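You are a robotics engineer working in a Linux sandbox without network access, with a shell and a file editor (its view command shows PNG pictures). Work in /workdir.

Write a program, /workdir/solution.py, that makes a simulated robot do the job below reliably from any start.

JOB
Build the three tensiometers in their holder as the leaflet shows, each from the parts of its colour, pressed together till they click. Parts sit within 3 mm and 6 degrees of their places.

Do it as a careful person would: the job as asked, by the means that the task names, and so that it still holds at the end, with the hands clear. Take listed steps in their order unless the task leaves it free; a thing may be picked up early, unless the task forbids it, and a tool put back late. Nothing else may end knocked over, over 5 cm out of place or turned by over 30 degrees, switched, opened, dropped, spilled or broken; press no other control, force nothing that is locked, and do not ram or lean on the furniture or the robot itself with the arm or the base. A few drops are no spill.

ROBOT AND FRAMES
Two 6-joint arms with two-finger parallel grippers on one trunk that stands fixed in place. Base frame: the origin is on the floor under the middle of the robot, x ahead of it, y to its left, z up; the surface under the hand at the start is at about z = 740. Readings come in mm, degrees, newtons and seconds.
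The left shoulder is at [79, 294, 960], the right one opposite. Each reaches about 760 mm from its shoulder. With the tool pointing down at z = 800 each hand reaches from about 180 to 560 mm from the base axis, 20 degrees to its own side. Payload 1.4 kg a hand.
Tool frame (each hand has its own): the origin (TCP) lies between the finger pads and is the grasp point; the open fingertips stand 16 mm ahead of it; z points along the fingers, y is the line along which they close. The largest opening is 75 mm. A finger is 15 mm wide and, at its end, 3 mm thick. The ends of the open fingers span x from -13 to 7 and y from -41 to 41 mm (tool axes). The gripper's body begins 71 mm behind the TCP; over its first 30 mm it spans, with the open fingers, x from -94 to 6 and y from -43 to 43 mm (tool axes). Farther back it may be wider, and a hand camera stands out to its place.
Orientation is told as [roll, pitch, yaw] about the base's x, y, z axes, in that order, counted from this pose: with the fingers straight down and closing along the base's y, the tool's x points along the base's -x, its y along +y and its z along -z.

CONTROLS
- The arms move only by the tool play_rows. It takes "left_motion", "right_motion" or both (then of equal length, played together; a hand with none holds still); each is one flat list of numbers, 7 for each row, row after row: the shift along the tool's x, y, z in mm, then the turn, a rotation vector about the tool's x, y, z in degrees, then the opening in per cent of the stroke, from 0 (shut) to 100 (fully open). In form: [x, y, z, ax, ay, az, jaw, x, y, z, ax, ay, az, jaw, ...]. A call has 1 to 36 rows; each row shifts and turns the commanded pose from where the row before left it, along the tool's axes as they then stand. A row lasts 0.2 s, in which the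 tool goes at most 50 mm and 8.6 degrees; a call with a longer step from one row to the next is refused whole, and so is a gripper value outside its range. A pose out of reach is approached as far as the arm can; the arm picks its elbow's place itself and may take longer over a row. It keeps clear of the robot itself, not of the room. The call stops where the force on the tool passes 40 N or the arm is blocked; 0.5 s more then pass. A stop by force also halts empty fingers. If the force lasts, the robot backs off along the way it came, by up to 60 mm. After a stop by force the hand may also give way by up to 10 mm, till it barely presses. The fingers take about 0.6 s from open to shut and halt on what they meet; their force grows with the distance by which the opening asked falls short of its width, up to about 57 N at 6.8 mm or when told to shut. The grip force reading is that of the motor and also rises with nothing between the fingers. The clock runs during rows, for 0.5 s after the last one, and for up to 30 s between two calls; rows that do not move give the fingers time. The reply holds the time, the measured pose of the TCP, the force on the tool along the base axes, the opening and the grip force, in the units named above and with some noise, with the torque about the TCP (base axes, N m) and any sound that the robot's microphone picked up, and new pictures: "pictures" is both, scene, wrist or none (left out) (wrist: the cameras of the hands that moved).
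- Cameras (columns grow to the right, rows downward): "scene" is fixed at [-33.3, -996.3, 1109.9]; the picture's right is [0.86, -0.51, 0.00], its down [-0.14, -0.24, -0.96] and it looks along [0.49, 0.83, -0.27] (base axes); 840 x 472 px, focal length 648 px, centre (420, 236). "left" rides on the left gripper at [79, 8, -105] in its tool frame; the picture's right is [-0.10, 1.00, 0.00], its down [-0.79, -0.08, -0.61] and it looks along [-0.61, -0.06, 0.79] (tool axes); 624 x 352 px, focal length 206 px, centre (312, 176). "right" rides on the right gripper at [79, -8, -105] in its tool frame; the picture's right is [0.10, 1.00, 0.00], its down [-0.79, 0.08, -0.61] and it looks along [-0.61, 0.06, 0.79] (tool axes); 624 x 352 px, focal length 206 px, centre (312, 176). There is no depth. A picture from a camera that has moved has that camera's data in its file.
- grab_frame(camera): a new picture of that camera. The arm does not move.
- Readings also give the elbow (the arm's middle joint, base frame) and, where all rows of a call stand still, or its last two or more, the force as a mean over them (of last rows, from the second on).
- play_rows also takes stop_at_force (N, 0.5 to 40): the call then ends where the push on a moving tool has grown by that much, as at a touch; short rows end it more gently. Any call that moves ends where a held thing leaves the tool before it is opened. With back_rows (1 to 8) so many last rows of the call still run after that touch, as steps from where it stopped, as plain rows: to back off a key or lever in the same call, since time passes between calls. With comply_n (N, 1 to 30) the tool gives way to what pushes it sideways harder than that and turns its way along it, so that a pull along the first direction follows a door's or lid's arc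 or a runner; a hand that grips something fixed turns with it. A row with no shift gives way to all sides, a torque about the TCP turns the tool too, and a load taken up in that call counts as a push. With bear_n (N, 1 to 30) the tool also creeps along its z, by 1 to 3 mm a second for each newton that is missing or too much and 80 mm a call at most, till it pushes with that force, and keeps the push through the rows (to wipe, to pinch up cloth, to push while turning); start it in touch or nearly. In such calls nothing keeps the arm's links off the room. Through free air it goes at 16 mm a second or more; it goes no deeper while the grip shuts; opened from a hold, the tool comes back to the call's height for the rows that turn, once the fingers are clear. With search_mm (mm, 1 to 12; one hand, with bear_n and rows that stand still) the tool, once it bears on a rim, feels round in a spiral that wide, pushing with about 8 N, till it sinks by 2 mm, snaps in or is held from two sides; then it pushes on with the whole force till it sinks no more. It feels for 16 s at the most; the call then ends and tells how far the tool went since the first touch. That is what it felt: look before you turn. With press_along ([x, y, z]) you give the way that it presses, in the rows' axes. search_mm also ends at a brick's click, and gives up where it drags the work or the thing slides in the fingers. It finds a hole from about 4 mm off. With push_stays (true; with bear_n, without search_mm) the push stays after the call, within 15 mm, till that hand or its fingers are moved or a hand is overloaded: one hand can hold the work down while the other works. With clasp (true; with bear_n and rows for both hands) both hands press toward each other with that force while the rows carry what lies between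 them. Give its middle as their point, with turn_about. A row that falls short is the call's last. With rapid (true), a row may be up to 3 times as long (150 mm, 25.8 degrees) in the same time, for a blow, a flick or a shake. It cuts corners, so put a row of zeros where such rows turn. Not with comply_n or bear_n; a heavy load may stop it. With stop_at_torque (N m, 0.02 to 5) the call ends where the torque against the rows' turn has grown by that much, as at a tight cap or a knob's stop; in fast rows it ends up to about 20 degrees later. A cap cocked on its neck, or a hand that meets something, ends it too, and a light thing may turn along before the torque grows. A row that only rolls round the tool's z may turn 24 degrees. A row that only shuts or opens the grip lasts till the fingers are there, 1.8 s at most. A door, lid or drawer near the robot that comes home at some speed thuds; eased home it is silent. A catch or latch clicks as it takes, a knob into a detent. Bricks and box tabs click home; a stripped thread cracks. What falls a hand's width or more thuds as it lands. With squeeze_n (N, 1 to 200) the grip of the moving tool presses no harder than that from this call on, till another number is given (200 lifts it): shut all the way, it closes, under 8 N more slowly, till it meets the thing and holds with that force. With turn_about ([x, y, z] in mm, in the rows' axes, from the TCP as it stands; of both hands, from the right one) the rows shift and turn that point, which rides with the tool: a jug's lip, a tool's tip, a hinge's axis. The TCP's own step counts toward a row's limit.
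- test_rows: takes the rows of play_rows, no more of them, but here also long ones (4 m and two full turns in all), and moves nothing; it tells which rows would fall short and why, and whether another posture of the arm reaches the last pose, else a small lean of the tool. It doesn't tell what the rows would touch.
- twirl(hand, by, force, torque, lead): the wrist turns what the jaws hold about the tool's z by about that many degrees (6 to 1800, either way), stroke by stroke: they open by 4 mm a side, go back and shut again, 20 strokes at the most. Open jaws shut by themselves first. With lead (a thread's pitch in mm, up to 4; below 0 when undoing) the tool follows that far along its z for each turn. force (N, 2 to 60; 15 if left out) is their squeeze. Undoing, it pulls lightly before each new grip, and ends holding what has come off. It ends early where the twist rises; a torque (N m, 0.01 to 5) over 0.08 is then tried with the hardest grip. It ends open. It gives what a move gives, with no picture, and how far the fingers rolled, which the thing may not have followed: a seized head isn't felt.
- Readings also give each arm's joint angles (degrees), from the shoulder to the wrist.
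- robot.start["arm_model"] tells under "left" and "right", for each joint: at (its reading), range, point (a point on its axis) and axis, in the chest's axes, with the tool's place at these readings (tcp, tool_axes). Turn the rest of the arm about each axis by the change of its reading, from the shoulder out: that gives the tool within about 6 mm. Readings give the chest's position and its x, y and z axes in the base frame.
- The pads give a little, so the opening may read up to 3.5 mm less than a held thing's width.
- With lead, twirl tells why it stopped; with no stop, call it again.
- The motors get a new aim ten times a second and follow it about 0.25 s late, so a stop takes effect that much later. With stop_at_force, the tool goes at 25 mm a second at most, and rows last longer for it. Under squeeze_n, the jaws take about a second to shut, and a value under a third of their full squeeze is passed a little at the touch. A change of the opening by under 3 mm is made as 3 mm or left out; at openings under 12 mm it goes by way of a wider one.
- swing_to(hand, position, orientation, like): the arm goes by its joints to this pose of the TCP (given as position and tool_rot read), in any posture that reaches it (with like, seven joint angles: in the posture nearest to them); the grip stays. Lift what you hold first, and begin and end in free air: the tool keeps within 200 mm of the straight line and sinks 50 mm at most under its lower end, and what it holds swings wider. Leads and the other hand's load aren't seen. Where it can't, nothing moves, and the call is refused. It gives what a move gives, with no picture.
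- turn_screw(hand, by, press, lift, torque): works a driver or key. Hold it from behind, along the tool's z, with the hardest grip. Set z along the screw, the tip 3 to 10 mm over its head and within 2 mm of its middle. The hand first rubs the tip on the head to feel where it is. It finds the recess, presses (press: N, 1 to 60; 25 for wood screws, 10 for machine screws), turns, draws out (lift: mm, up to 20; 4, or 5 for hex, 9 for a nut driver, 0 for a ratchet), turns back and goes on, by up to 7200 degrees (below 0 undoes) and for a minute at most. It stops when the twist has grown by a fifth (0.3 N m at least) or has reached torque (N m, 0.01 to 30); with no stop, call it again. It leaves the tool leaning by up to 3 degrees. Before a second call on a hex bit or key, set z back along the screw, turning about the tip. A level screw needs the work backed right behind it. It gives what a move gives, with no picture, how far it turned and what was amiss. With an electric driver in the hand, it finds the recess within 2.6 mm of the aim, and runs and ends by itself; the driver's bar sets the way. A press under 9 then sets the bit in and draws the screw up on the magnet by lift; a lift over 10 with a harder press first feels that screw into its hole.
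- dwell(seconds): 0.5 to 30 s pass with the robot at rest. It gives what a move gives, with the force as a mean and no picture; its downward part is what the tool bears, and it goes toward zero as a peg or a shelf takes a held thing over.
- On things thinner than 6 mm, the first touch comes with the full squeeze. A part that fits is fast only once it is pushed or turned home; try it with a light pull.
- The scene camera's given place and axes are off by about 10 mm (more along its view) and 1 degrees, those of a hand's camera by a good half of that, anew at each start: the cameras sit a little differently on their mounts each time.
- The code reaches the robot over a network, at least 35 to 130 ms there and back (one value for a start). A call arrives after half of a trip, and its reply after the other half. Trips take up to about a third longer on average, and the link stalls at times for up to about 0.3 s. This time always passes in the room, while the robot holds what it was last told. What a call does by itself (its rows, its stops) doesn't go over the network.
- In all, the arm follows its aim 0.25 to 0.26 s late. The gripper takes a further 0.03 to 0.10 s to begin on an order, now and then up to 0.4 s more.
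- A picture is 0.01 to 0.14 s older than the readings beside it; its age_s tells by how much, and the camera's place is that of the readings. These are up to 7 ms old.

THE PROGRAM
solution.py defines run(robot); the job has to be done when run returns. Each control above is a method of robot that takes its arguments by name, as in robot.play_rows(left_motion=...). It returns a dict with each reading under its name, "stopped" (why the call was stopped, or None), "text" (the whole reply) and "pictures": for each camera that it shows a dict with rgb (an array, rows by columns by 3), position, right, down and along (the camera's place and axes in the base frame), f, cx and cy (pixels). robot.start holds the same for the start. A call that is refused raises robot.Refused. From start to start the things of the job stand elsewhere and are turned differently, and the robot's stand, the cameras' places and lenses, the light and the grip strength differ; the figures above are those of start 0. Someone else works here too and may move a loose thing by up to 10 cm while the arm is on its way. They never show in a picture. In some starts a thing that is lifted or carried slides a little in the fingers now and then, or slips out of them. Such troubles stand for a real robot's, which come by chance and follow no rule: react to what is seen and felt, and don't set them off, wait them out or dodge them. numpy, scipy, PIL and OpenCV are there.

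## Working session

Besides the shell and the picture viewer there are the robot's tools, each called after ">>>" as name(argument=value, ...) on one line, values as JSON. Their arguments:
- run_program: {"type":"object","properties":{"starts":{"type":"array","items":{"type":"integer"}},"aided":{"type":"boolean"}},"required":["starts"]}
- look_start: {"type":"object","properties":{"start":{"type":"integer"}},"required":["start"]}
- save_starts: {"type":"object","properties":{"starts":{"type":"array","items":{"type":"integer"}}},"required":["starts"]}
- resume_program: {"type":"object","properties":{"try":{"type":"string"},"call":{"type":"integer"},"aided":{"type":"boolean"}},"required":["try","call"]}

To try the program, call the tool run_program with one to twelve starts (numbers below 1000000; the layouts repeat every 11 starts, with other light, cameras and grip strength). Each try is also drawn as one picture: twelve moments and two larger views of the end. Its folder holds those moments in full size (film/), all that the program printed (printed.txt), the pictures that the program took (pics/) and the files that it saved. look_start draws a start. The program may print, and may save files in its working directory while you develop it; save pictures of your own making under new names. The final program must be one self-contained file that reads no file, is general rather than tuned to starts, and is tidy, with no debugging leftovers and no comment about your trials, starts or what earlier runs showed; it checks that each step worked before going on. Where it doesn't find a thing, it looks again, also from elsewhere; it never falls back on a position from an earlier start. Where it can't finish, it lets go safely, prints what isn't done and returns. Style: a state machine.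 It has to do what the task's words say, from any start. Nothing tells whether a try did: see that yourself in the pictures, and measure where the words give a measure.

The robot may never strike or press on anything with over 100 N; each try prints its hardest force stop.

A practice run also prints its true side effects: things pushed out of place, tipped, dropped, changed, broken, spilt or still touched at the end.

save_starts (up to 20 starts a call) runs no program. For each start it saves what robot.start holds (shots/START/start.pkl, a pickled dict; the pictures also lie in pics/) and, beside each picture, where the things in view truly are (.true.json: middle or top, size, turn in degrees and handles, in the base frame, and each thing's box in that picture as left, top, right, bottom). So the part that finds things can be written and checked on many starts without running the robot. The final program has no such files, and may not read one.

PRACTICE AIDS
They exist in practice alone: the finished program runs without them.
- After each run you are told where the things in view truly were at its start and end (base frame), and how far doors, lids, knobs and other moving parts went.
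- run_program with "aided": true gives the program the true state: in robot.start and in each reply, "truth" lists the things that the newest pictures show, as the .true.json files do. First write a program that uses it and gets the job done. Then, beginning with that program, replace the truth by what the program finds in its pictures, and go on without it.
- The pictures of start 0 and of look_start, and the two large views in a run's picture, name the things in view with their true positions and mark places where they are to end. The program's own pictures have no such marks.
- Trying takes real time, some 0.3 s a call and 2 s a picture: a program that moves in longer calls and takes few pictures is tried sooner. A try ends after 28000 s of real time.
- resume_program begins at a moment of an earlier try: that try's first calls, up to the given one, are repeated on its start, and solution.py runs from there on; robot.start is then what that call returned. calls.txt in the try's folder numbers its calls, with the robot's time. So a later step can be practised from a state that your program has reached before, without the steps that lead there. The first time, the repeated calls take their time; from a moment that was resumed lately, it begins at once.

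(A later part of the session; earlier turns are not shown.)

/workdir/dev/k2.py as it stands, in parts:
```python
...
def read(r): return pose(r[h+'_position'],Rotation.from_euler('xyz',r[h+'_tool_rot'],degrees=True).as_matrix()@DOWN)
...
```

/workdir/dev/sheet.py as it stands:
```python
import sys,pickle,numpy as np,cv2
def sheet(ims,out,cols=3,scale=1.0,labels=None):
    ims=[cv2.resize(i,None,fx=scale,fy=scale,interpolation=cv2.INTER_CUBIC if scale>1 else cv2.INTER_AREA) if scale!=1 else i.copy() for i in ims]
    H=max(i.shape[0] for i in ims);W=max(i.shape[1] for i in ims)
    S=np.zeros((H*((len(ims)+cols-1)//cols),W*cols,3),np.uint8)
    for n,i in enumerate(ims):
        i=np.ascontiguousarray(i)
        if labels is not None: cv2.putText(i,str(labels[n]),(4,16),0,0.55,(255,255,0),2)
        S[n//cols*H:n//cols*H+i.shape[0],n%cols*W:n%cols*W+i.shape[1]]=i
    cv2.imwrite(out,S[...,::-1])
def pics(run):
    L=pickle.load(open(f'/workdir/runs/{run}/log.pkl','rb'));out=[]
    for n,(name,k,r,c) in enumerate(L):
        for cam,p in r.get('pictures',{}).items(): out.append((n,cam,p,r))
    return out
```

```bash
cd /workdir; cat src/h_job.py; cat dev/dbg.py dev/rep.sh dev/lib.py
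```

```text
from g_plan import *  #DEV


# ---------------------------------------------------------------- the job

SURVEY_INWARD = [(0, 9, 96, 75, 0, 0), (42, 4, 105, 71, 0, -21), (33, 3, 109, 69, 0, 96), (36, 27, 75, 66, -16, 6),
                 (36, 24, 87, 41, -3, -60), (21, 24, 87, 49, 16, 60), (8, 28, 78, 46, 0, 0)]
SURVEY_OUTWARD = {"left": [(5, 20, 86, 60, -10, 59), (9, 23, 84, 55, 10, -59)],
                  "right": [(-9, 20, 86, 60, -10, 59), (-7, 23, 84, 55, 10, -59), (-34, 22, 83, 63, 0, -9),
                            (-33, 3, 109, 69, 0, -96), (-21, 11, 96, 73, 0, 22)]}
PECKS = np.array([(0, 0), (1.4, 0), (-1.4, 0), (0, 0.9), (0, -0.9), (2.8, 0), (-2.8, 0),
                  (1.4, 0.9), (-1.4, -0.9), (1.4, -0.9), (-1.4, 0.9), (4.0, 0), (-4.0, 0)])
SOFT_SQUEEZE, ENTRY_FORCE, PRESS_STEP, PRESS_MOST = 5.0, 6.0, 4.0, 56.0
MOST_PLANS, MOST_ENTRIES, MOST_SEARCHES = 14, 4, 2


class Setback(Exception):
    """A step did not go as planned."""


class Job:
    """The state machine. Each state is a method that does one step, checks it and gives the next state."""

    def __init__(self, robot):
        self.robot, self.drive = robot, Drive(robot)
        self.world = World(self.drive)
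        self.planner = Planner(self.world)
        self.todo = list(itertools.product(STEPS, COLOURS))
        self.not_done, self.views = [], []
        self.arm = self.move = self.hold = self.pusher = None
        self.to_stack = False
        self.plans = self.entries = self.searches = self.setbacks = 0

    def run(self):
        state = self.survey
        while state:
            self.trace(state)  #DEV
            try:
                state = state()
            except (Setback, self.robot.Refused) as trouble:
                print("setback:", trouble)
                self.setbacks += 1
                state = self.recover if self.setbacks < 60 else None
        for kind, colour in self.not_done + self.todo:
            print(f"not done: the {COLOURS[colour]} tensiometer's {kind}")

    # ------------------------------------------------------------ motions

    def checked(self, arm, reply):
        if reply is None:
            raise Setback(f"the {arm.hand} arm can't reach that far")
        if reply["stopped"]:
            raise Setback(reply["stopped"])
        return reply

    def travel(self, arm, goal):
        """Takes an arm to some joint angles by a free path."""
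        corners = Space(self.world, arm, other_parked=False).route(goal)
        if corners is None:
            raise Setback(f"no free path for the {arm.hand} arm")
        self.checked(arm, self.drive.travel(arm, corners))

    def use(self, arm):
        """Makes one arm the working one; the other goes out of the way."""
        other = self.drive.other(arm)
        if np.abs(other.q - other.park).max() > 3:
            self.arm = other
            self.travel(other, other.park)
        self.arm = arm

    def reach(self, goal, step=12.0, tolerance=1.0):
        """Takes the tool straight to a pose and trims what the soft joints leave over."""
        for _ in range(3):
            self.checked(self.arm, self.drive.slide(self.arm, goal, step))
            short = norm(self.arm.tool[:3, 3] - goal[:3, 3])
            if short < tolerance:
                return
            if short > 5:
                break
        if short > max(2.5, tolerance):
            raise Setback(f"the {self.arm.hand} hand is held up {short:.0f} mm short")

    def shift(self, way, step=16.0):
        self.checked(self.arm, self.drive.slide(self.arm, shifted(self.arm.tool, way), step))

    def bringing(self, T):
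        """The tool's pose, nearest to its present one, that puts the held part's lower end and axis at T."""
        held = self.arm.held()
        end = held.point(0)
        return nudged(self.arm.tool, np.r_[T[:3, 3] - end, turn_onto(held.axis, T[:3, 2])], end)

    def look(self, target=None, unsure=()):
        view = self.world.look(self.arm, target, unsure)
        self.views = [view]
        return view

    def look_at(self, point, used, target=None, unsure=()):
        """Looks at a point from a new direction; gives the view, or None if there is no such place to look from."""
        arm, q = self.planner.vantage(point, used)
        if arm is None:
            return None
        self.use(arm)
        self.travel(arm, q)
        view = self.world.look(arm, target, unsure)
        used.append(view.eye)
        return view

    def tour(self, arm, offset=0.0):
        """Moves an arm through its overview poses; yields at each."""
        self.use(arm)
        for q in SURVEY_INWARD + SURVEY_OUTWARD[arm.hand]:
            q = (np.array(q) + offset * np.array([5, -5, -2, 2, 0, 12])) * [-arm.side, 1, 1, 1, -arm.side, -arm.side]
            corners = Space(self.world, arm, other_parked=False).route(q)
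            if corners and Space(self.world, arm).gaps(q, FULL_OPEN, None, 20).min() > 15:
                self.checked(arm, self.drive.travel(arm, corners))
                yield

    # ------------------------------------------------------------ states: finding and choosing

    def survey(self):
        """Calibrates the arms and maps the bench."""
        views = []
        for offset in (0, 1):
            views += [self.world.snap(arm) for arm in self.drive.arms for _ in self.tour(arm, offset)]
            if self.world.calibrate(views):
                self.world.map(views)
                return self.choose
        print("the holder was not found")
        return self.finish

    def search(self):
        """Looks for the missing parts: where they were last, then all over the bench."""
        world, used = self.world, [view.eye for view in self.views]
        self.searches += 1
        world.discover(self.views)
        for part in [part for part in world.missing if part.T[2, 3] > TABLE - 50]:
            for _ in range(3):
                view = part in world.missing and self.look_at(np.r_[part.centre[:2], TABLE + 15], used)
                if view:
                    self.views.append(view)
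                    world.discover(self.views)
        for arm in sorted(self.drive.arms, key=lambda arm: arm is not self.arm):
            for _ in self.tour(arm, self.searches % 3 - 1) if world.missing else ():
                self.views.append(world.look(arm))
                world.discover(self.views)
                if not world.missing:
                    break
        if not world.missing:
            self.searches = 0
        self.views = []
        return self.choose

    def choose(self):
        """Plans the next transfer: of the part whose turn it is, or of one that has to make way or come forward."""
        if not self.todo:
            return self.inspect
        if self.world.missing and self.searches < MOST_SEARCHES:
            return self.search
        kind, colour = self.todo[0]
        parts = [part for part in self.world.parts if part.kind == kind and part.colour in (colour, BLACK)]
        self.plans, self.entries, self.to_stack = self.plans + 1, 0, False
        if not parts or self.plans > MOST_PLANS:
            return self.abandon
        self.move = self.planner.rescue(self.todo)
        if not self.move:
            self.move, self.to_stack = self.planner.fetch(parts, colour)
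        return self.approach if self.move else self.abandon

    def abandon(self):
        """Leaves one tensiometer unfinished and goes on with the others."""
        colour = self.todo[0][1]
        self.not_done += [step for step in self.todo if step[1] == colour]
        self.todo, self.plans = [step for step in self.todo if step[1] != colour], 0
        return self.choose

    # ------------------------------------------------------------ states: picking up

    def sight(self, part):
        """Looks at the part that is about to be taken; tells whether it is still in its place."""
        self.look(part)
        if part in self.world.parts and self.world.agreement(part) < 0.35:
            self.world.lose(part)
        return part in self.world.parts

    def approach(self):
        """Brings the open fingers round the part, by eye."""
        part, arm, self.hold = self.move.part, self.move.grip.arm, self.move.pick
        on_part = inverse(part.T) @ self.hold.tool
        self.use(arm)
        arm.jaw = self.hold.opening
        self.travel(arm, arm.solve(shifted(self.hold.tool, self.hold.way_out)))
        if not self.sight(part):
            return self.choose
        way_in = shifted(part.T @ on_part, np.linspace(1, 0, 7)[:, None] * self.hold.way_out)
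        if np.isinf(Space(self.world, arm).toll(way_in[None], self.hold.opening, slack=0.6)[0]):
            return self.choose
        self.reach(way_in[4], 20.0, 1.6)
        if not self.sight(part):
            self.shift(0.7 * self.hold.way_out)
            return self.choose
        self.reach(part.T @ on_part, 7.0)
        return self.grasp

    def grasp(self):
        """Shuts the fingers, checks the width, lifts the part and measures how it sits."""
        arm, part, grip = self.arm, self.move.part, self.move.grip
        off = inverse(arm.tool) @ part.T @ inverse(grip.T)
        self.world.remove(part)
        arm.taken = nudged(grip.T, np.r_[off[:3, 3], rotvec(off[:3, :3])] * [1, 0, 1, 0, 1, 0], np.zeros(3))
        arm.load = part.at(arm.taken)
        self.drive.grip(arm, 0, SOFT_SQUEEZE if part.kind == "collar" else 200.0)
        if not -5.5 < arm.opening - grip.width < 3:
            self.let_go()
            raise Setback(f"the fingers did not meet the {part} as expected")
        self.shift(LIFT * UP, 9.0)
        self.look()
        return self.carry

    def let_go(self):
        """Opens the fingers on a part whose place is then unknown."""
        self.world.missing.insert(0, self.arm.held())
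        self.arm.load, self.views = None, []
        self.drive.grip(self.arm, max(self.hold.opening, self.arm.opening + 6))

    # ------------------------------------------------------------ states: putting down

    def carry(self):
        """Takes the held part over its goal, by a hold that suits the way it sits in the fingers."""
        arm = self.arm
        grips = [Grip(arm, arm.load.T, arm.opening + 1.5, 0.0)]
        goal = self.move.goal.with_grips(grips)
        if not goal.hold(0):
            self.to_stack = False
            goal = self.planner.nearest_rest(arm.held(), grips)
        if not goal:
            return self.drop
        self.move, self.hold = self.move._replace(goal=goal), goal.hold(0)
        self.travel(arm, arm.solve(shifted(self.hold.tool, goal.rise * UP)))
        return self.line_up if self.to_stack else self.set_down

    def set_down(self):
        """Puts the held part on the bench and looks where it has come to rest."""
        arm, rest = self.arm, self.move.goal.part
        self.look()
        self.reach(self.bringing(shifted(rest.T, 8 * UP)), 14.0, 2.0)
        self.checked(arm, self.drive.slide(arm, self.bringing(rest.T), 3.0))
        part = self.release()
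        self.world.add(part, settle(part, self.world.things))
        self.sight(part)
        return self.choose

    def release(self):
        """Opens the fingers and backs off; gives the part as it was left."""
        part, self.arm.load = self.arm.load.at(self.arm.held().T), None
        self.drive.grip(self.arm, self.hold.opening)
        self.drive.slide(self.arm, shifted(self.arm.tool, self.hold.way_out), 11.0)
        return part

    def drop(self):
        """Lowers a part that fits no planned place straight onto whatever is below, and lets go."""
        arm = self.arm
        depths = np.arange(0.0, arm.held().lowest() - TABLE, 2.0)
        q = arm.solve(shifted(arm.tool, -depths[:, None] * UP))
        free = np.cumprod((joint_room(q) > 0) & (Space(self.world, arm).gaps(np.nan_to_num(q), arm.opening, arm.load, 2).min(1) > 0))
        self.drive.play(arm, q[:free.sum():3], still=1)
        self.let_go()
        self.shift(STAND_OFF * UP)
        return self.choose

    # ------------------------------------------------------------ states: assembling

    def line_up(self):
        """Centres the held part just over its seat, by eye; later attempts aim a little to each side."""
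        kind, colour = self.todo[0]
        aim = heading(120 * self.entries) * 1.5 * (self.entries > 1) + (self.world.entry(kind, colour) + 5) * UP
        for _ in range(2):
            self.look(self.world.stacks.get(colour))
            seat = self.world.place_of(kind, colour)
            if angle(self.arm.held().axis, seat[:3, 2]) > 8:
                return self.try_again
            for _ in range(3):
                off = carry(inverse(seat), self.arm.held().point(0)) - aim
                if norm(off[:2]) < 0.6 and abs(off[2]) < 2:
                    break
                self.checked(self.arm, self.drive.slide(self.arm, self.bringing(seat @ pose(aim)), 8.0))
        self.drive.clicked = False
        return self.thread if kind == "collar" else self.enter

    def try_again(self):
        """Lifts a part that has swung in the fingers clear of its seat, to bring it up afresh."""
        self.entries += 1
        self.shift(HOVER * UP)
        return self.carry if self.entries < MOST_ENTRIES else self.put_back

    def thread(self):
        """Sets a collar lightly on the shaft's shoulder, at one spot after another, till it slides over."""
        arm, (kind, colour) = self.arm, self.todo[0]
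        entry, seated = self.world.entry(kind, colour), self.bringing(self.world.place_of(kind, colour))
        shoulder, across = entry - SPIGOT, arm.tool[:3, 1]
        for offset in PECKS @ [np.cross(across, UP), across]:
            pusher = self.pusher = Pusher(self.drive, arm, shifted(seated, offset))
            for level in (shoulder + 3, shoulder - 6.5):
                self.checked(arm, pusher.go(level))
            if pusher.height < shoulder - 4:
                self.look(self.world.stacks[colour])
                off = inverse(self.world.place_of(kind, colour)) @ arm.held().T
                if norm(off[:2, 3]) > 5 or off[2, 3] > shoulder - 1 or angle(off[:3, 2], UP) > 12:
                    break
                pusher = self.pusher = Pusher(self.drive, arm, shifted(arm.tool, -pusher.height * pusher.axis))
                while pusher.level > self.planner.short_of_seat(kind, colour) and pusher.height < pusher.level + 4:
                    self.checked(arm, pusher.go(max(pusher.level - 25, self.planner.short_of_seat(kind, colour))))
                return self.leave
            self.checked(arm, pusher.go(shoulder + 3))
        self.checked(arm, pusher.go(entry + 6))
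        return self.try_again

    def enter(self):
        """Feels the part down into its seat, with no more force than that takes."""
        kind, colour = self.todo[0]
        entry, force = self.world.entry(kind, colour), 0.0
        pusher = self.pusher = Pusher(self.drive, self.arm, self.bringing(self.world.place_of(kind, colour)))
        self.checked(self.arm, pusher.go(entry - 4))
        while pusher.height > 2.5 and force <= ENTRY_FORCE:
            before = pusher.height
            self.checked(self.arm, pusher.go(max(0.0, before - 5), force))
            if pusher.height > before - 1.5:
                force += 2.0
        if pusher.height < entry - (6.5 if kind in PUSH_FITS else 12.0):
            return self.press if kind in PUSH_FITS else self.leave
        pusher.go(pusher.height)
        pusher.go(entry + 6)
        self.entries += 1
        return self.line_up if self.entries < MOST_ENTRIES else self.put_back

    def press(self):
        """Sets the stack upright and presses the part straight down, harder step by step, till it clicks."""
        pusher = self.pusher
        pusher.seated = self.bringing(self.world.place_of(*self.todo[0], upright=True))
        while pusher.force < PRESS_MOST and not self.drive.clicked:
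            if pusher.go(0.0, pusher.force + PRESS_STEP)["stopped"]:
                break
        return self.leave

    def put_back(self):
        """Sets a part that won't go in down on the bench, to be taken afresh."""
        self.to_stack = False
        self.shift(HOVER * UP)
        rest = self.planner.nearest_rest(self.arm.held(), self.move.goal.grips)
        self.move = self.move._replace(goal=rest or self.move.goal)
        return self.carry if rest else self.drop

    def leave(self):
        """Lets go of the seated part and checks by eye that it is home."""
        (kind, colour), world = self.todo[0], self.world
        self.pusher.ease()
        part = self.release()
        part.T = world.place_of(kind, colour)
        used = []
        view = self.look(world.stacks.get(colour), [part])
        for _ in range(3):
            seat = world.place_of(kind, colour)
            seen = part.at(seat)
            agreeing, expected, _ = fit_body(seen, [view], spread([1.5, 1.5, 5], 1.5), (9, 6, 4, 3, 2, 2), world.things)
            off = carry(inverse(seat), seen.point(0))
            print(f"   check {agreeing}/{expected}", off.round(1), round(seen.tilt, 1))  #DEV
            if agreeing > 0.4 * expected + 3 and (abs(off[2]) < 3 or len(used) > 0):
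                break
            used.append(view.eye)
            view = self.look_at(part.centre, used, world.stacks.get(colour), [part]) or view
        else:
            seen = None
        if (self.drive.clicked and not (seen and off[2] > 6)) or (seen and off[2] < 3 and (kind not in PUSH_FITS or self.plans > 2)):
            world.build(kind, colour)
            self.todo.pop(0)
            self.plans = 0
        elif seen:
            world.add(seen, spread(1.0, 1.0))
        else:
            world.missing.insert(0, part)
        return self.choose

    # ------------------------------------------------------------ states: trouble and the end

    def recover(self):
        """After a setback: goes on with a part that is still held, else clears the hand and plans afresh."""
        arm = self.arm
        self.drive.play(arm, still=4)
        if arm.load and arm.opening < self.move.grip.width - 6:
            self.let_go()
        space = Space(self.world, arm, other_parked=False)
        back = -arm.tool[:3, 2]
        ways = 50 * unit([UP, UP + back, back, self.hold.way_out if self.hold else UP])
        q = arm.solve(shifted(arm.tool, ways[:, None] * np.linspace(0.2, 1, 5)[:, None]))
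        room = [space.gaps(path, arm.opening, arm.load, 15).min(1).sum() if joint_room(path).min() > 0 else -np.inf for path in q]
        if np.isfinite(max(room)):
            self.drive.play(arm, q[np.argmax(room)], still=1)
        if self.world.holder is None:
            return self.survey
        self.look()
        if not arm.load:
            return self.choose
        self.entries += 1
        return self.carry if self.entries < MOST_ENTRIES else self.put_back if self.entries < 2 * MOST_ENTRIES else self.drop

    def inspect(self):
        """Measures how each stack stands."""
        for colour, stack in self.world.stacks.items():
            used = []
            for _ in range(2):
                self.look_at(stack.point(stack.length - 50), used, stack)
            print(COLOURS[colour], carry(inverse(self.world.holder.seat(colour)), stack.point(stack.length)).round(1))  #DEV
        return self.finish

    def finish(self):
        """Takes both hands clear."""
        for arm in self.drive.arms:
            self.use(arm)


def run(robot):
    Job(robot).run()
"""development hooks: logs, annotated pictures, checkpoints"""
import pickle,time,os,sys,types,traceback,numpy as np,cv2
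np.set_printoptions(precision=1,suppress=True,linewidth=200)
def wrap(G):
    M=types.ModuleType('sol'); M.__dict__.update(G); sys.modules['sol']=M
    for k,v in G.items():
        if isinstance(v,type) and v.__module__==G.get('__name__') or k in('Grip','Hold','Transfer'): v.__module__='sol'
    Job,World,Drive,Sighting,carry,norm=(G[k] for k in 'Job World Drive Sighting carry norm'.split())
    S=dict(calls=0,look=0,t0=time.time(),truth=None,clock=0)
    class R:
        def __init__(s,r): s.r=r; s.start=r.start; s.Refused=r.Refused
        def play_rows(s,**k):
            r=s.r.play_rows(**k); S['calls']+=1; S['clock']=r['clock']
            if r.get('truth'): S['truth']=r['truth']
            h='left' if 'left_motion' in k else 'right'
            with open('log.txt','a') as f: print(S['calls'],'%.1f'%r['clock'],h,len(k[h+'_motion'])//7,r[h+'_position'],r[h+'_tool_rot'],'w',r[h+'_width'],'g',r[h+'_grasp_force'],'F',r[h+'_contact_force'],r.get('heard') or '',r['stopped'] or '',file=f)
            if r.get('heard') and 'snap' not in str(r['heard']): print('   HEARD',r['heard'])
            return r
    def lean(T):
        a=T[:3,2]; return 'end' if abs(a[1])>.9 else '%d'%round(np.degrees(np.arctan2(-a[0],-a[2])))
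    def jtrace(job,state):
        n=state.__name__; x=''
        if n=='approach':
            m=job.move; h=-(m.grip.T[:3,3]-[0,0,7])@m.grip.T[:3,2]
            x='%s at %s t%.0f %s lean %s h%.0f cost %.1f open %.0f -> %s'%(m.part,m.part.centre.round(),m.part.tilt,m.grip.arm.hand,lean(m.grip.T),h,m.cost,m.pick.opening,'STACK' if job.to_stack else '%s t%.0f'%(m.goal.part.centre.round(),m.goal.part.tilt))
        if n=='search': x=[str(p) for p in job.world.missing]
        if n=='carry': x='w %.1f'%job.arm.opening
        print('[%d %.0fs r%.0f] %s'%(S['calls'],S['clock'],time.time()-S['t0'],n),x,flush=True)
        if n in('choose','inspect'):
            r,v=job.robot,job.views; job.robot=job.drive.robot=None; job.views=[]; m=job.move; job.move=None
            pickle.dump((job,n,S['calls'],S['look']),open('ck_%04d.pkl'%S['calls'],'wb')); job.robot=job.drive.robot=r; job.views=v; job.move=m
    def wtrace(w,view,arm,target):
        S['look']+=1; k=2
        im=cv2.resize(view.rgb.astype(np.uint8),None,fx=k,fy=k,interpolation=cv2.INTER_CUBIC)
        bodies=w.things+([arm.held()] if arm.load else [])
        hid=view.hidden.copy(); view.mask()
        for b in bodies:
            s=Sighting.of(view,b,bodies,2)
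            if s is None: continue
            for u,e in zip(view.project(carry(b.T,s.points))[0],s.errors()):
                x,y=np.rint((u+.5)*k-.5).astype(int); im[y:y+2,x:x+2]=(255,0,255) if abs(e)<1 else (255,255,0)
        view.hidden=hid
        cv2.imwrite('L%03d.jpg'%S['look'],im[::-1,::-1,::-1],[1,88])
        x='   look %d'%S['look']
        if target is not None: x+=' target %s'%(w.edge_counts.get(target),)+' c %s'%target.centre+' t%.1f'%target.tilt
        if arm.load:
            d=G['difference'](arm.load.T,arm.taken); x+=' load %.2f d %s lean %s'%(arm.load_agreement,d[[0,1,2,4]],lean(arm.load.T))
        print(x,flush=True)
    slide=Drive.slide
    def slide2(d,arm,goal,*a,**k):
        e0=G['difference'](goal,arm.tool); r=slide(d,arm,goal,*a,**k)
        if os.path.exists('/tmp/verbose'): print('      slide',e0,'left',G['difference'](goal,arm.tool),'F',arm.force)
        if S['calls']>int(open('/tmp/stop').read()): raise SystemError('stop')
        return r
    Drive.slide=slide2
    Job.trace=jtrace; World.trace=wtrace
    def run(robot):
        job=Job(R(robot)); first=None
        if robot.start['clock']>1:
            old,n,S['calls'],S['look']=pickle.load(open(open('/tmp/resume').read().strip(),'rb'))
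            for p in old.world.things+old.world.missing:
                if isinstance(p,G['Part']) and not hasattr(p,'scale'): p.scale=np.ones(3)
            for k,v in old.__dict__.items():
                if k!='robot': job.__dict__[k]=v
            job.drive.robot=job.robot; job.drive.note(robot.start)
            job.survey=getattr(job,n)
        try:
            if os.path.exists('/tmp/exp.py'): exec(open('/tmp/exp.py').read(),dict(G,job=job,S=S))
            else: job.run()
        except Exception: traceback.print_exc(file=sys.stdout)
        print('END real %.0f calls %d'%(time.time()-S['t0'],S['calls']))
    return run
#!/bin/bash
# compact report of a run
grep -v -E '^      push|^   look|^   check|^mount' $1/printed.txt | python3 -c "
import sys,re
out=''
for l in sys.stdin:
    l=l.rstrip(); m=re.match(r'\[(\d+) (\d+)s r(\d+)\] (\w+) ?(.*)',l)
    if not m: out+='\n  !! '+l[:170]+'\n'; continue
    n=m[4]
    if n=='approach': out+='\n[%s r%s] %s:'%(m[1],m[3],re.sub(r'\s+',' ',m[5]).replace('.]',']').replace('. ',' '))
    elif n in('choose','grasp'): pass
    elif n=='carry': out+=' '+m[5].replace(' ','')
    else: out+=' '+n+(m[5] if n=='search' else '')
print(re.sub(r'\n+','\n',out).replace(' line_up enter press leave',' OK').replace(' line_up enter leave',' OK').replace(' line_up thread leave',' OK'))
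"
import sys,pickle,json,glob,os
sys.path.insert(0,'/workdir/dev')
G={'__name__':'solution'}
exec(open('/workdir/solution.py').read(),G)
globals().update({k:v for k,v in G.items() if k!='__name__'})
from sheet import sheet
def picture(path):
    p=json.load(open(path[:-4]+'.json')); p['rgb']=cv2.imread(path)[...,::-1]; return p
```

View /workdir/start0/pics/000_scene.png

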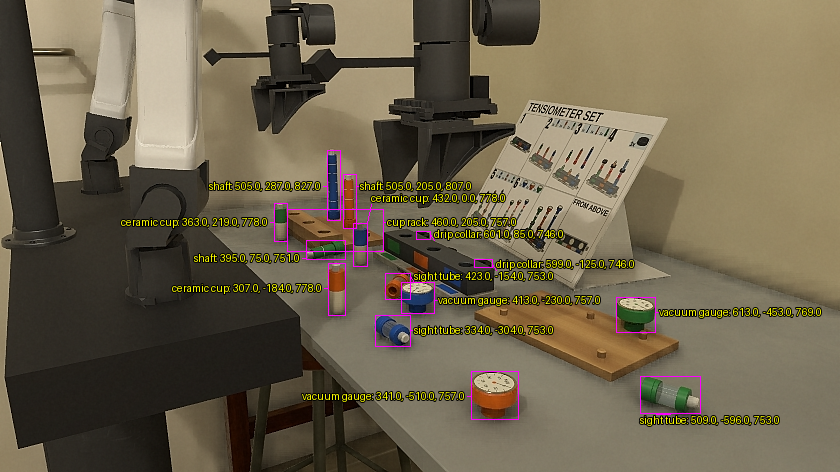

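```bash
cd /workdir; ls runs | tail -8; ls runs/024_start0 | head -30; dev/rep.sh runs/024_start0
```

```text
020_start3
021_start3
022_start3
023_start3
024_start0
024_start1
024_start3
025_start1
L001.jpg
L002.jpg
L003.jpg
L004.jpg
L005.jpg
L006.jpg
L007.jpg
L008.jpg
L009.jpg
L010.jpg
L011.jpg
L012.jpg
L013.jpg
L014.jpg
L015.jpg
L016.jpg
L017.jpg
L018.jpg
L019.jpg
L020.jpg
L021.jpg
L022.jpg
L023.jpg
L024.jpg
L025.jpg
L026.jpg
L027.jpg
L028.jpg
L029.jpg
L030.jpg
 survey
[32 r84] drip collar at [590 -38 745] t0 right lean 30 h13 cost 1.1 open 56 -> [ 314 -603 746] t0: w39.1 set_down
[49 r121] green cup at [367 216 778] t0 right lean 60 h50 cost 0.1 open 38 -> STACK: w22.9 OK
[74 r157] orange cup at [ 309 -187 778] t0 left lean 52 h50 cost 0.2 open 38 -> STACK: w22.8 OK
[105 r200] blue cup at [435 -3 778] t0 left lean 60 h50 cost 0.3 open 38 -> STACK: w22.9 line_up enter OK
[155 r267] green shaft at [398 72 751] t94 right lean -75 h69 cost 5.8 open 25 -> [ 314 -108 753] t93:
  !! setback: the fingers did not meet the green shaft as expected
 recover search['green shaft']
[170 r292] green shaft at [397 71 752] t93 left lean -45 h48 cost 5.0 open 27 -> [ 314 -108 753] t93: search['green shaft']
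[179 r313] green shaft at [398 72 752] t93 left lean -68 h70 cost 5.5 open 25 -> [ 314 -108 753] t93:
  !! setback: stopped in row 6 (left hand): the held thing left the tool; the commanded pose is now the measured one
 recover search['green shaft'] abandon
[190 r330] orange shaft at [508 201 807] t0 left lean 38 h57 cost 1.6 open 34 -> STACK: w18.8 OK
[223 r373] blue shaft at [509 283 827] t0 left lean 60 h122 cost 2.4 open 34 -> STACK: w19.1 OK
[252 r413] drip collar at [605 81 746] t0 right lean 45 h13 cost 0.8 open 56 -> STACK: w38.5 OK
[310 r489] drip collar at [ 316 -603 745] t1 right lean 38 h13 cost 0.9 open 56 -> STACK: w39.8 line_up thread try_again w41.4 OK
[387 r586] orange tube at [ 426 -157 753] t90 right lean 90 h8 cost 5.2 open 33 -> STACK: w25.6 set_down search['orange tube']
[405 r615] orange tube at [ 397 -103 753] t90 right lean 90 h8 cost 3.0 open 40 -> STACK: w24.8 OK
[439 r665] blue tube at [ 336 -307 752] t90 right lean 60 h8 cost 3.1 open 40 -> STACK: w25.1 OK
[471 r718] blue tube at [ 518 -208 987] t1 right lean 22 h35 cost 1.3 open 40 -> STACK: w24.9 OK
[505 r762] orange gauge at [ 342 -513 758] t0 right lean 30 h22 cost 1.1 open 62 -> STACK: w46.9 OK
[533 r803] blue gauge at [ 415 -233 758] t1 right lean 30 h22 cost 1.2 open 62 -> STACK: w46.9 OK inspect
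  !! green [-0.6 -0.2 75.6]
  !! orange [ -0.5  -2.9 244.2]
  !! blue [ -3.9  -1.6 284. ]
 finish
  !! not done: the green tensiometer's shaft
  !! not done: the green tensiometer's collar
  !! not done: the green tensiometer's tube
  !! not done: the green tensiometer's gauge
  !! END real 870 calls 580
```

```bash
cd /workdir; awk '/^\[155 /,/^\[190 /' runs/024_start0/printed.txt | cut -c1-200; sed -n '156,190p' runs/024_start0/log.txt | cut -c1-200; cat dev/sheet.py
```

```text
[155 259s r263] choose 
[155 259s r267] approach green shaft at [398.  72. 751.] t94 right lean -75 h69 cost 5.8 open 25 -> [ 314. -108.  753.] t93
   look 26 target [45 64] c [398.1  71.1 750.9] t93.9
   look 27 target [37 68] c [398.3  71.5 751. ] t93.8
[165 282s r281] grasp 
setback: the fingers did not meet the green shaft as expected
[167 284s r283] recover 
   look 28
[170 288s r286] choose 
[170 288s r286] search ['green shaft']
[170 288s r286] choose 
[170 288s r292] approach green shaft at [397.  71. 752.] t93 left lean -45 h48 cost 5.0 open 27 -> [ 314. -108.  753.] t93
   look 29 target [29 60] c [397.   70.7 752. ] t93.0
   look 30 target [ 8 47] c [397.   70.7 752. ] t93.0
[177 309s r304] choose 
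[177 309s r304] search ['green shaft']
   look 31
[179 312s r308] choose 
[179 312s r313] approach green shaft at [398.  72. 752.] t93 left lean -68 h70 cost 5.5 open 25 -> [ 314. -108.  753.] t93
   look 32 target [49 62] c [396.9  71.6 751.9] t93.3
   look 33 target [39 65] c [396.9  71.3 751.9] t93.6
[184 326s r322] grasp 
setback: stopped in row 6 (left hand): the held thing left the tool; the commanded pose is now the measured one
[186 329s r325] recover 
   look 34
[190 335s r328] choose 
156 267.7 left 20 [296.9, 301.6, 1019.2] [0.0, -7.3, -0.2] w 37.9 g 0.1 F [1.6, -0.4, 1.5]  
157 272.7 right 22 [337.6, 70.2, 822.6] [0.3, -17.4, 5.5] w 25.1 g 0.1 F [-1.6, -2.6, 0.5]  
158 273.6 right 2 [337.6, 70.2, 822.6] [0.3, -17.4, 5.5] w 25.1 g 0.1 F [-1.7, -3.0, 0.0]  
159 275.2 right 4 [350.8, 75.4, 782.2] [0.1, -17.8, 4.8] w 25.1 g 0.1 F [-3.4, -5.1, 0.6]  
160 276.2 right 2 [349.8, 74.2, 780.3] [0.3, -17.9, 4.7] w 25.1 g 0.0 F [2.3, 3.2, -1.2]  
161 277.2 right 2 [350.0, 73.7, 781.3] [0.5, -17.6, 5.0] w 25.1 g 0.0 F [-0.2, 0.1, -1.4]  
162 278.1 right 2 [350.1, 73.7, 781.4] [0.5, -17.6, 5.0] w 25.1 g 0.1 F [0.6, 0.5, -1.6]  
163 279.9 right 5 [355.9, 75.0, 764.3] [0.4, -17.6, 4.9] w 25.1 g 0.1 F [-3.3, -1.7, 0.7]  
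164 280.9 right 2 [358.7, 75.9, 761.6] [0.4, -17.6, 4.5] w 25.1 g 0.1 F [-3.3, -2.7, 1.8]  
165 281.9 right 2 [359.1, 74.9, 761.1] [0.5, -17.7, 4.4] w 24.9 g 0.0 F [1.3, 3.6, 0.8]  
166 283.0 right 2 [359.1, 74.0, 761.3] [0.5, -17.7, 4.9] w 18.4 g 56.9 F [2.5, 3.0, 0.1]  
167 284.2 right 2 [358.8, 73.6, 761.2] [0.5, -17.8, 4.9] w 24.4 g 0.0 F [-1.7, -1.2, 0.3]  
168 285.5 right 4 [358.8, 73.7, 761.3] [0.5, -17.8, 4.9] w 24.4 g 0.1 F [-0.8, -1.1, -1.0]  
169 287.4 right 6 [358.9, 72.0, 809.2] [0.4, -17.7, 4.9] w 24.4 g 0.0 F [-2.8, -4.9, -0.8]  
170 288.4 right 2 [359.0, 72.2, 810.3] [0.4, -17.7, 4.9] w 24.4 g 0.0 F [3.5, 4.1, -0.1]  
171 299.3 right 22 [271.9, -394.1, 1018.2] [-0.2, -7.3, -24.1] w 24.4 g 0.1 F [2.1, -1.3, 1.5]  
172 302.5 left 13 [327.4, 68.2, 805.1] [2.6, -47.5, 1.1] w 27.0 g 0.1 F [-0.2, 0.2, 0.9]  
173 303.4 left 2 [327.3, 68.2, 805.0] [2.6, -47.5, 1.1] w 27.0 g 0.2 F [-1.4, 0.0, 1.4]  
174 305.1 left 4 [360.1, 69.5, 773.4] [2.5, -48.0, 1.6] w 27.0 g 0.0 F [-1.1, 2.2, 1.9]  
175 306.1 left 2 [362.0, 68.9, 774.5] [2.3, -48.1, 1.7] w 27.0 g 0.1 F [-1.7, 0.3, 1.2]  
176 307.0 left 2 [362.0, 68.9, 774.5] [2.3, -48.1, 1.7] w 27.0 g 0.1 F [-1.5, 1.6, 0.9]  
177 308.7 left 4 [329.1, 67.5, 805.1] [2.5, -47.9, 1.4] w 27.0 g 0.0 F [1.7, -1.9, -2.6]  
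178 311.2 left 7 [372.1, 92.6, 869.1] [1.4, -38.7, -34.5] w 27.0 g 0.0 F [0.0, -0.9, -2.0]  
179 312.2 left 2 [372.1, 92.6, 869.1] [1.4, -38.7, -34.5] w 27.0 g 0.0 F [0.4, -0.7, -2.1]  
180 320.7 left 8 [330.4, 73.0, 821.1] [2.2, -25.3, 1.4] w 24.0 g 0.0 F [-1.5, 2.9, -0.3]  
181 321.6 left 2 [330.5, 73.0, 821.1] [2.2, -25.4, 1.4] w 24.0 g 0.0 F [-2.0, 1.9, 1.3]  
182 323.3 left 4 [347.8, 72.5, 778.3] [2.5, -25.4, 1.5] w 24.0 g 0.1 F [-1.9, 1.8, 1.4]  
183 324.2 left 2 [347.8, 72.5, 778.3] [2.5, -25.4, 1.5] w 24.0 g 0.0 F [-2.1, 1.3, 0.4]  
184 326.1 left 5 [358.0, 71.7, 759.0] [1.6, -25.9, 2.2] w 24.0 g 0.0 F [-3.6, 2.7, 1.2]  
185 327.3 left 2 [358.0, 71.5, 759.2] [1.6, -25.9, 2.1] w 10.9 g 57.5 F [-1.4, -1.2, -0.4]  
186 329.2 left 6 [357.1, 72.0, 803.3] [1.6, -25.8, 2.0] w 0.0 g 43.8 F [0.5, 0.1, 0.6]  stopped in row 6 (left hand): the held thing left the tool; the commanded pose is now the measured one
187 330.6 left 4 [357.1, 72.0, 803.3] [1.6, -25.8, 2.0] w 0.0 g 44.1 F [1.1, -0.3, -1.0]  
188 331.7 left 2 [357.1, 72.0, 803.3] [1.6, -25.8, 2.0] w 25.1 g 0.0 F [0.0, 0.5, 0.6]  
189 333.6 left 6 [357.4, 73.8, 852.6] [1.6, -25.8, 2.1] w 25.1 g 0.1 F [-1.8, 1.6, -1.5]  
190 334.6 left 2 [357.4, 73.7, 852.7] [1.6, -25.8, 2.1] w 25.1 g 0.0 F [0.7, -0.6, -0.8]  
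import sys,pickle,numpy as np,cv2
def sheet(ims,out,cols=3,scale=1.0,labels=None):
    ims=[cv2.resize(i,None,fx=scale,fy=scale,interpolation=cv2.INTER_CUBIC if scale>1 else cv2.INTER_AREA) if scale!=1 else i.copy() for i in ims]
    H=max(i.shape[0] for i in ims);W=max(i.shape[1] for i in ims)
    S=np.zeros((H*((len(ims)+cols-1)//cols),W*cols,3),np.uint8)
    for n,i in enumerate(ims):
        i=np.ascontiguousarray(i)
        if labels is not None: cv2.putText(i,str(labels[n]),(4,16),0,0.55,(255,255,0),2)
        S[n//cols*H:n//cols*H+i.shape[0],n%cols*W:n%cols*W+i.shape[1]]=i
    cv2.imwrite(out,S[...,::-1])
def pics(run):
    L=pickle.load(open(f'/workdir/runs/{run}/log.pkl','rb'));out=[]
    for n,(name,k,r,c) in enumerate(L):
        for cam,p in r.get('pictures',{}).items(): out.append((n,cam,p,r))
    return out
```

```bash
cd /workdir; python - <<'E'
import cv2,sys
sys.path.insert(0,'dev')
from sheet import sheet
n=[26,27,29,30,32,33]
sheet([cv2.imread(f'runs/024_start0/L{k:03d}.jpg')[...,::-1] for k in n],'v/a.png',cols=2,scale=0.62,labels=n)
E
```

```text
(no output)
```

View /workdir/v/a.png

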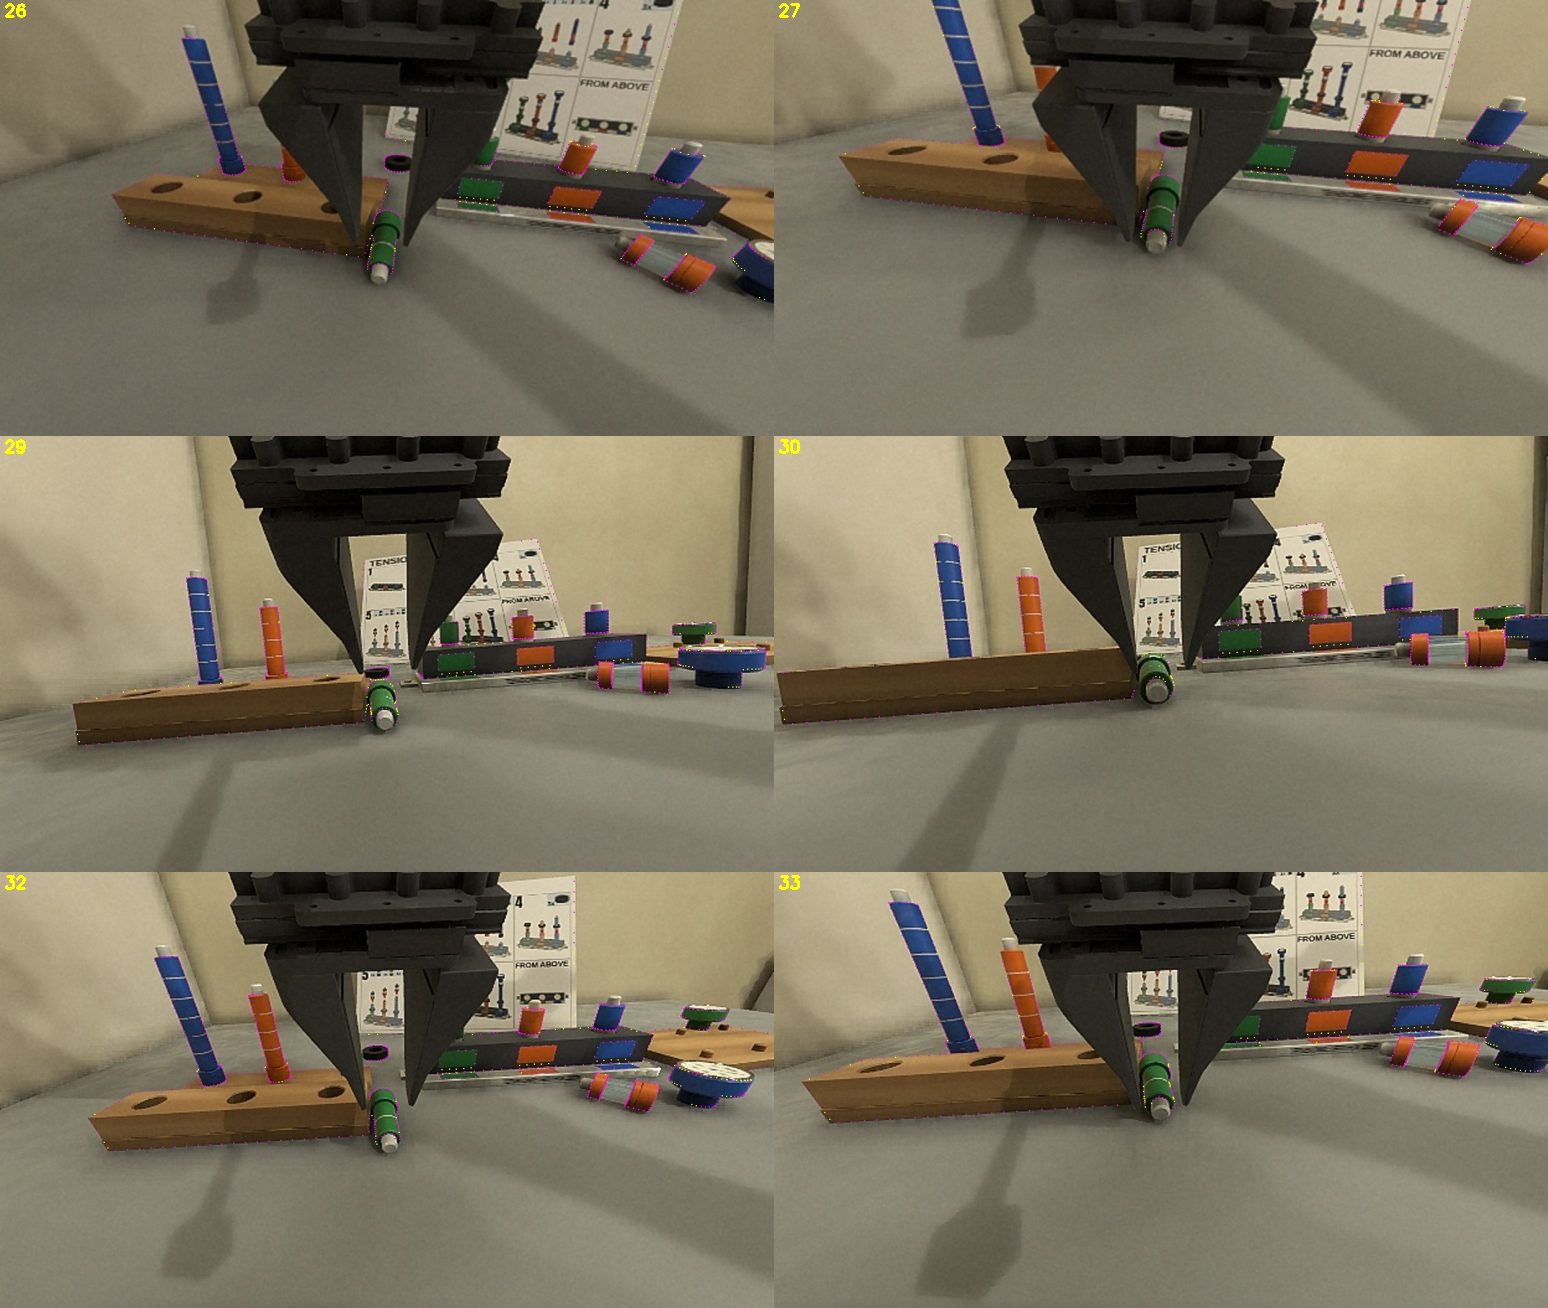

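```bash
cd /workdir; dev/rep.sh runs/024_start1 | cut -c1-190 | awk '!seen[substr($0,index($0,"]"))]++' | head -60; grep -n -A3 'approach orange gauge' runs/024_start1/printed.txt | cut -c1-160 | head -24
```

```text
 survey
[32 r88] orange gauge at [ 564 -202 758] t0 right lean 30 h22 cost 0.2 open 62 -> [322 130 758] t0: search['orange gauge']
[36 r113] orange gauge at [ 564 -203 757] t0 right lean 30 h22 cost 0.3 open 62 -> [322 130 758] t0: search['orange gauge']
[48 r151] orange gauge at [ 564 -202 757] t0 right lean 30 h22 cost 0.3 open 62 -> [322 130 758] t0: search['orange gauge']
[56 r175] orange gauge at [ 563 -203 757] t0 right lean 30 h22 cost 0.3 open 62 -> [322 130 758] t0: search['orange gauge']
[64 r200] orange gauge at [ 564 -202 757] t0 right lean 30 h22 cost 0.2 open 62 -> [322 130 758] t0: search['orange gauge']
[72 r223] orange gauge at [ 563 -203 757] t0 right lean 30 h22 cost 0.2 open 62 -> [322 130 758] t0: search['orange gauge']
[76 r235] orange gauge at [ 564 -203 757] t0 right lean 30 h22 cost 0.2 open 62 -> [322 130 758] t0: search['orange gauge']
[84 r258] orange gauge at [ 563 -203 757] t0 right lean 30 h22 cost 0.2 open 62 -> [322 130 758] t0: search['orange gauge'] abandon
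[92 r282] orange gauge at [ 565 -199 753] t1 right lean 22 h22 cost 0.4 open 62 -> [322 130 758] t0: search['orange gauge']
[104 r319] orange gauge at [ 563 -203 757] t0 right lean 30 h22 cost 0.3 open 62 -> [337 -65 758] t0: search['orange gauge']
[108 r332] orange gauge at [ 564 -203 757] t0 right lean 30 h22 cost 0.2 open 62 -> [337 -65 758] t0: search['orange gauge']
[112 r344] orange gauge at [ 563 -203 757] t0 right lean 30 h22 cost 0.2 open 62 -> [337 -65 758] t0: search['orange gauge']
[116 r356] orange gauge at [ 564 -202 757] t0 right lean 30 h22 cost 0.2 open 62 -> [337 -65 758] t0: search['orange gauge']
[140 r430] orange gauge at [ 563 -203 757] t0 right lean 30 h22 cost 0.2 open 62 -> [337 -65 758] t0: search['orange gauge'] abandon
[144 r440] blue cup at [332 28 778] t0 right lean 45 h49 cost 0.3 open 38 -> STACK: w22.8 OK
[172 r477] blue shaft at [545 269 826] t0 left lean 60 h122 cost 2.0 open 34 -> STACK: w18.8 OK
[200 r523] drip collar at [298 19 746] t0 right lean 38 h12 cost 0.4 open 56 -> STACK: search['drip collar']
[203 r530] drip collar at [278 -47 746] t0 right lean 30 h12 cost 0.8 open 56 -> STACK:
  !! setback: the fingers did not meet the drip collar as expected
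 recover search['drip collar']
[216 r545] drip collar at [278 -47 746] t0 right lean 38 h13 cost 1.0 open 56 -> STACK: w38.9 line_up thread try_again w41.1 line_up thread try_again w40.9 line_up thread try_again w40.8 OK
[382 r749] blue tube at [ 353 -369 752] t90 right lean 60 h39 cost 3.7 open 40 -> STACK: w25.1 OK search['blue gauge']
[416 r802] blue gauge at [ 280 -343 750] t5 right lean 30 h22 cost 1.7 open 62 -> STACK:
  !! setback: the right hand is held up 13 mm short
 recover
[422 r810] blue gauge at [ 280 -345 754] t3 right lean 30 h22 cost 1.4 open 62 -> STACK:
  !! setback: the right hand is held up 15 mm short
[428 r815] blue gauge at [ 279 -345 755] t3 right lean 30 h22 cost 1.5 open 62 -> STACK:
[434 r821] blue gauge at [ 279 -345 755] t3 right lean 30 h22 cost 1.4 open 62 -> STACK:
  !! setback: the right hand is held up 12 mm short
[440 r828] blue gauge at [ 278 -345 756] t3 right lean 30 h22 cost 1.3 open 62 -> STACK:
[446 r834] blue gauge at [ 278 -345 756] t3 right lean 30 h22 cost 1.4 open 62 -> STACK:
  !! setback: the right hand is held up 14 mm short
[458 r846] blue gauge at [ 278 -345 756] t2 right lean 30 h22 cost 1.4 open 62 -> STACK:
[464 r851] blue gauge at [ 278 -345 756] t2 right lean 30 h22 cost 1.3 open 62 -> STACK:
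[482 r869] blue gauge at [ 278 -344 756] t2 right lean 30 h22 cost 1.5 open 62 -> STACK:
[488 r875] blue gauge at [ 278 -344 756] t2 right lean 30 h22 cost 1.4 open 62 -> STACK:
[494 r880] blue gauge at [ 277 -344 757] t2 right lean 30 h22 cost 1.4 open 62 -> STACK:
  !! setback: the right hand is held up 11 mm short
 recover abandon inspect
 finish
  !! not done: the green tensiometer's cup
  !! not done: the green tensiometer's shaft
  !! not done: the green tensiometer's collar
  !! not done: the green tensiometer's tube
  !! not done: the green tensiometer's gauge
  !! not done: the orange tensiometer's cup
  !! not done: the orange tensiometer's shaft
  !! not done: the orange tensiometer's collar
  !! not done: the orange tensiometer's tube
  !! not done: the orange tensiometer's gauge
  !! not done: the blue tensiometer's gauge
  !! END real 897 calls 506

5:[32 65s r88] approach orange gauge at [ 564. -202.  758.] t0 right lean 30 h22 cost 0.2 open 62 -> [322. 130. 758.] t0
6-   look 1 target [2 7] c [ 563.5 -202.5  758.3] t0.1
7-[34 99s r104] choose 
8-[34 99s r104] search ['orange gauge']
--
11:[36 104s r113] approach orange gauge at [ 564. -203.  757.] t0 right lean 30 h22 cost 0.3 open 62 -> [322. 130. 758.] t0
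12-   look 3 target None c [ 563.6 -202.7  757. ] t0.0
13-[38 111s r118] choose 
14-[38 111s r118] search ['orange gauge']
--
17:[40 116s r126] approach orange gauge at [ 564. -203.  757.] t0 right lean 30 h22 cost 0.3 open 62 -> [322. 130. 758.] t0
18-   look 5 target None c [ 563.5 -202.5  757. ] t0.0
19-[42 124s r130] choose 
20-[42 124s r130] search ['orange gauge']
--
23:[44 129s r138] approach orange gauge at [ 564. -203.  757.] t0 right lean 30 h22 cost 0.3 open 62 -> [322. 130. 758.] t0
24-   look 7 target [2 6] c [ 563.6 -202.8  757. ] t0.0
25-[46 137s r143] choose 
26-[46 137s r143] search ['orange gauge']
--
29:[48 142s r151] approach orange gauge at [ 564. -202.  757.] t0 right lean 30 h22 cost 0.3 open 62 -> [322. 130. 758.] t0
30-   look 9 target [2 7] c [ 564.2 -202.3  757. ] t0.0
31-[50 150s r156] choose 
32-[50 150s r156] search ['orange gauge']
```

```bash
cd /workdir; awk '/^\[416 /,/^\[434 /' runs/024_start1/printed.txt | cut -c1-160 | head -14; sed -n '417,424p' runs/024_start1/log.txt | cut -c1-200; python - <<'E'
import cv2,sys,re
sys.path.insert(0,'dev')
from sheet import sheet
t=open('runs/024_start1/printed.txt').read()
i=t.index('[416 '); L=[int(x) for x in re.findall(r'look (\d+)',t[i:])][:3]
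n=[1]+L
sheet([cv2.imread(f'runs/024_start1/L{k:03d}.jpg')[...,::-1] for k in n],'v/a.png',cols=2,scale=0.62,labels=n)
E
grep -o '"name": "vacuum gauge[^}]*' shots/1/pics/000_scene.true.json | cut -c1-200
```

```text
[416 804s r802] choose 
[416 804s r802] approach blue gauge at [ 280. -343.  750.] t5 right lean 30 h22 cost 1.7 open 62 -> STACK
   look 94 target [42 58] c [ 280.  -345.3  753.9] t2.7
setback: the right hand is held up 13 mm short
[419 810s r807] recover 
   look 95
[422 814s r810] choose 
[422 814s r810] approach blue gauge at [ 280. -345.  754.] t3 right lean 30 h22 cost 1.4 open 62 -> STACK
   look 96 target [45 59] c [ 279.5 -344.9  754.6] t2.8
setback: the right hand is held up 15 mm short
[425 818s r812] recover 
   look 97
[428 822s r815] choose 
[428 822s r815] approach blue gauge at [ 279. -345.  755.] t3 right lean 30 h22 cost 1.5 open 62 -> STACK
417 807.5 right 8 [284.5, -337.4, 826.9] [0.0, -26.1, -34.1] w 61.9 g 0.1 F [0.7, -0.2, 0.5]  
418 808.5 right 2 [284.4, -337.4, 826.9] [0.0, -26.0, -34.1] w 61.9 g 0.1 F [0.9, -0.3, 0.6]  
419 809.8 right 3 [283.9, -340.0, 802.2] [0.5, -27.9, -35.0] w 61.9 g 0.1 F [4.0, 0.9, -1.0]  
420 811.2 right 4 [283.8, -339.9, 802.1] [0.5, -27.8, -35.0] w 61.9 g 0.2 F [1.7, 1.4, -0.4]  
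421 813.0 right 6 [284.3, -339.8, 851.5] [0.5, -27.9, -34.9] w 61.9 g 0.0 F [0.2, -0.5, -1.9]  
422 814.0 right 2 [284.3, -339.8, 851.5] [0.5, -28.0, -34.9] w 61.9 g 0.1 F [-0.5, -0.4, -2.1]  
423 815.4 right 2 [284.8, -342.0, 833.7] [0.6, -29.0, -35.4] w 61.9 g 0.0 F [0.0, 1.0, 1.5]  
424 816.4 right 2 [284.7, -342.0, 833.7] [0.6, -28.9, -35.4] w 61.9 g 0.1 F [-0.9, 0.9, 1.9]  
"name": "vacuum gauge", "centre": [357.0, -571.0, 757.0], "size": [48.0, 48.0, 34.0], "yaw": -76.0, "tilt": 0, "foot_top_z": [740.0, 774.0], "box": [592, 144, 605, 157]
"name": "vacuum gauge", "centre": [569.0, -197.0, 757.0], "size": [48.0, 48.0, 34.0], "yaw": 155.0, "tilt": 0, "foot_top_z": [740.0, 774.0], "box": [403, 168, 424, 190]
"name": "vacuum gauge", "centre": [283.0, -340.0, 757.0], "size": [48.0, 48.0, 34.0], "yaw": -113.0, "tilt": 0, "foot_top_z": [740.0, 774.0], "box": [532, 221, 555, 244]
```

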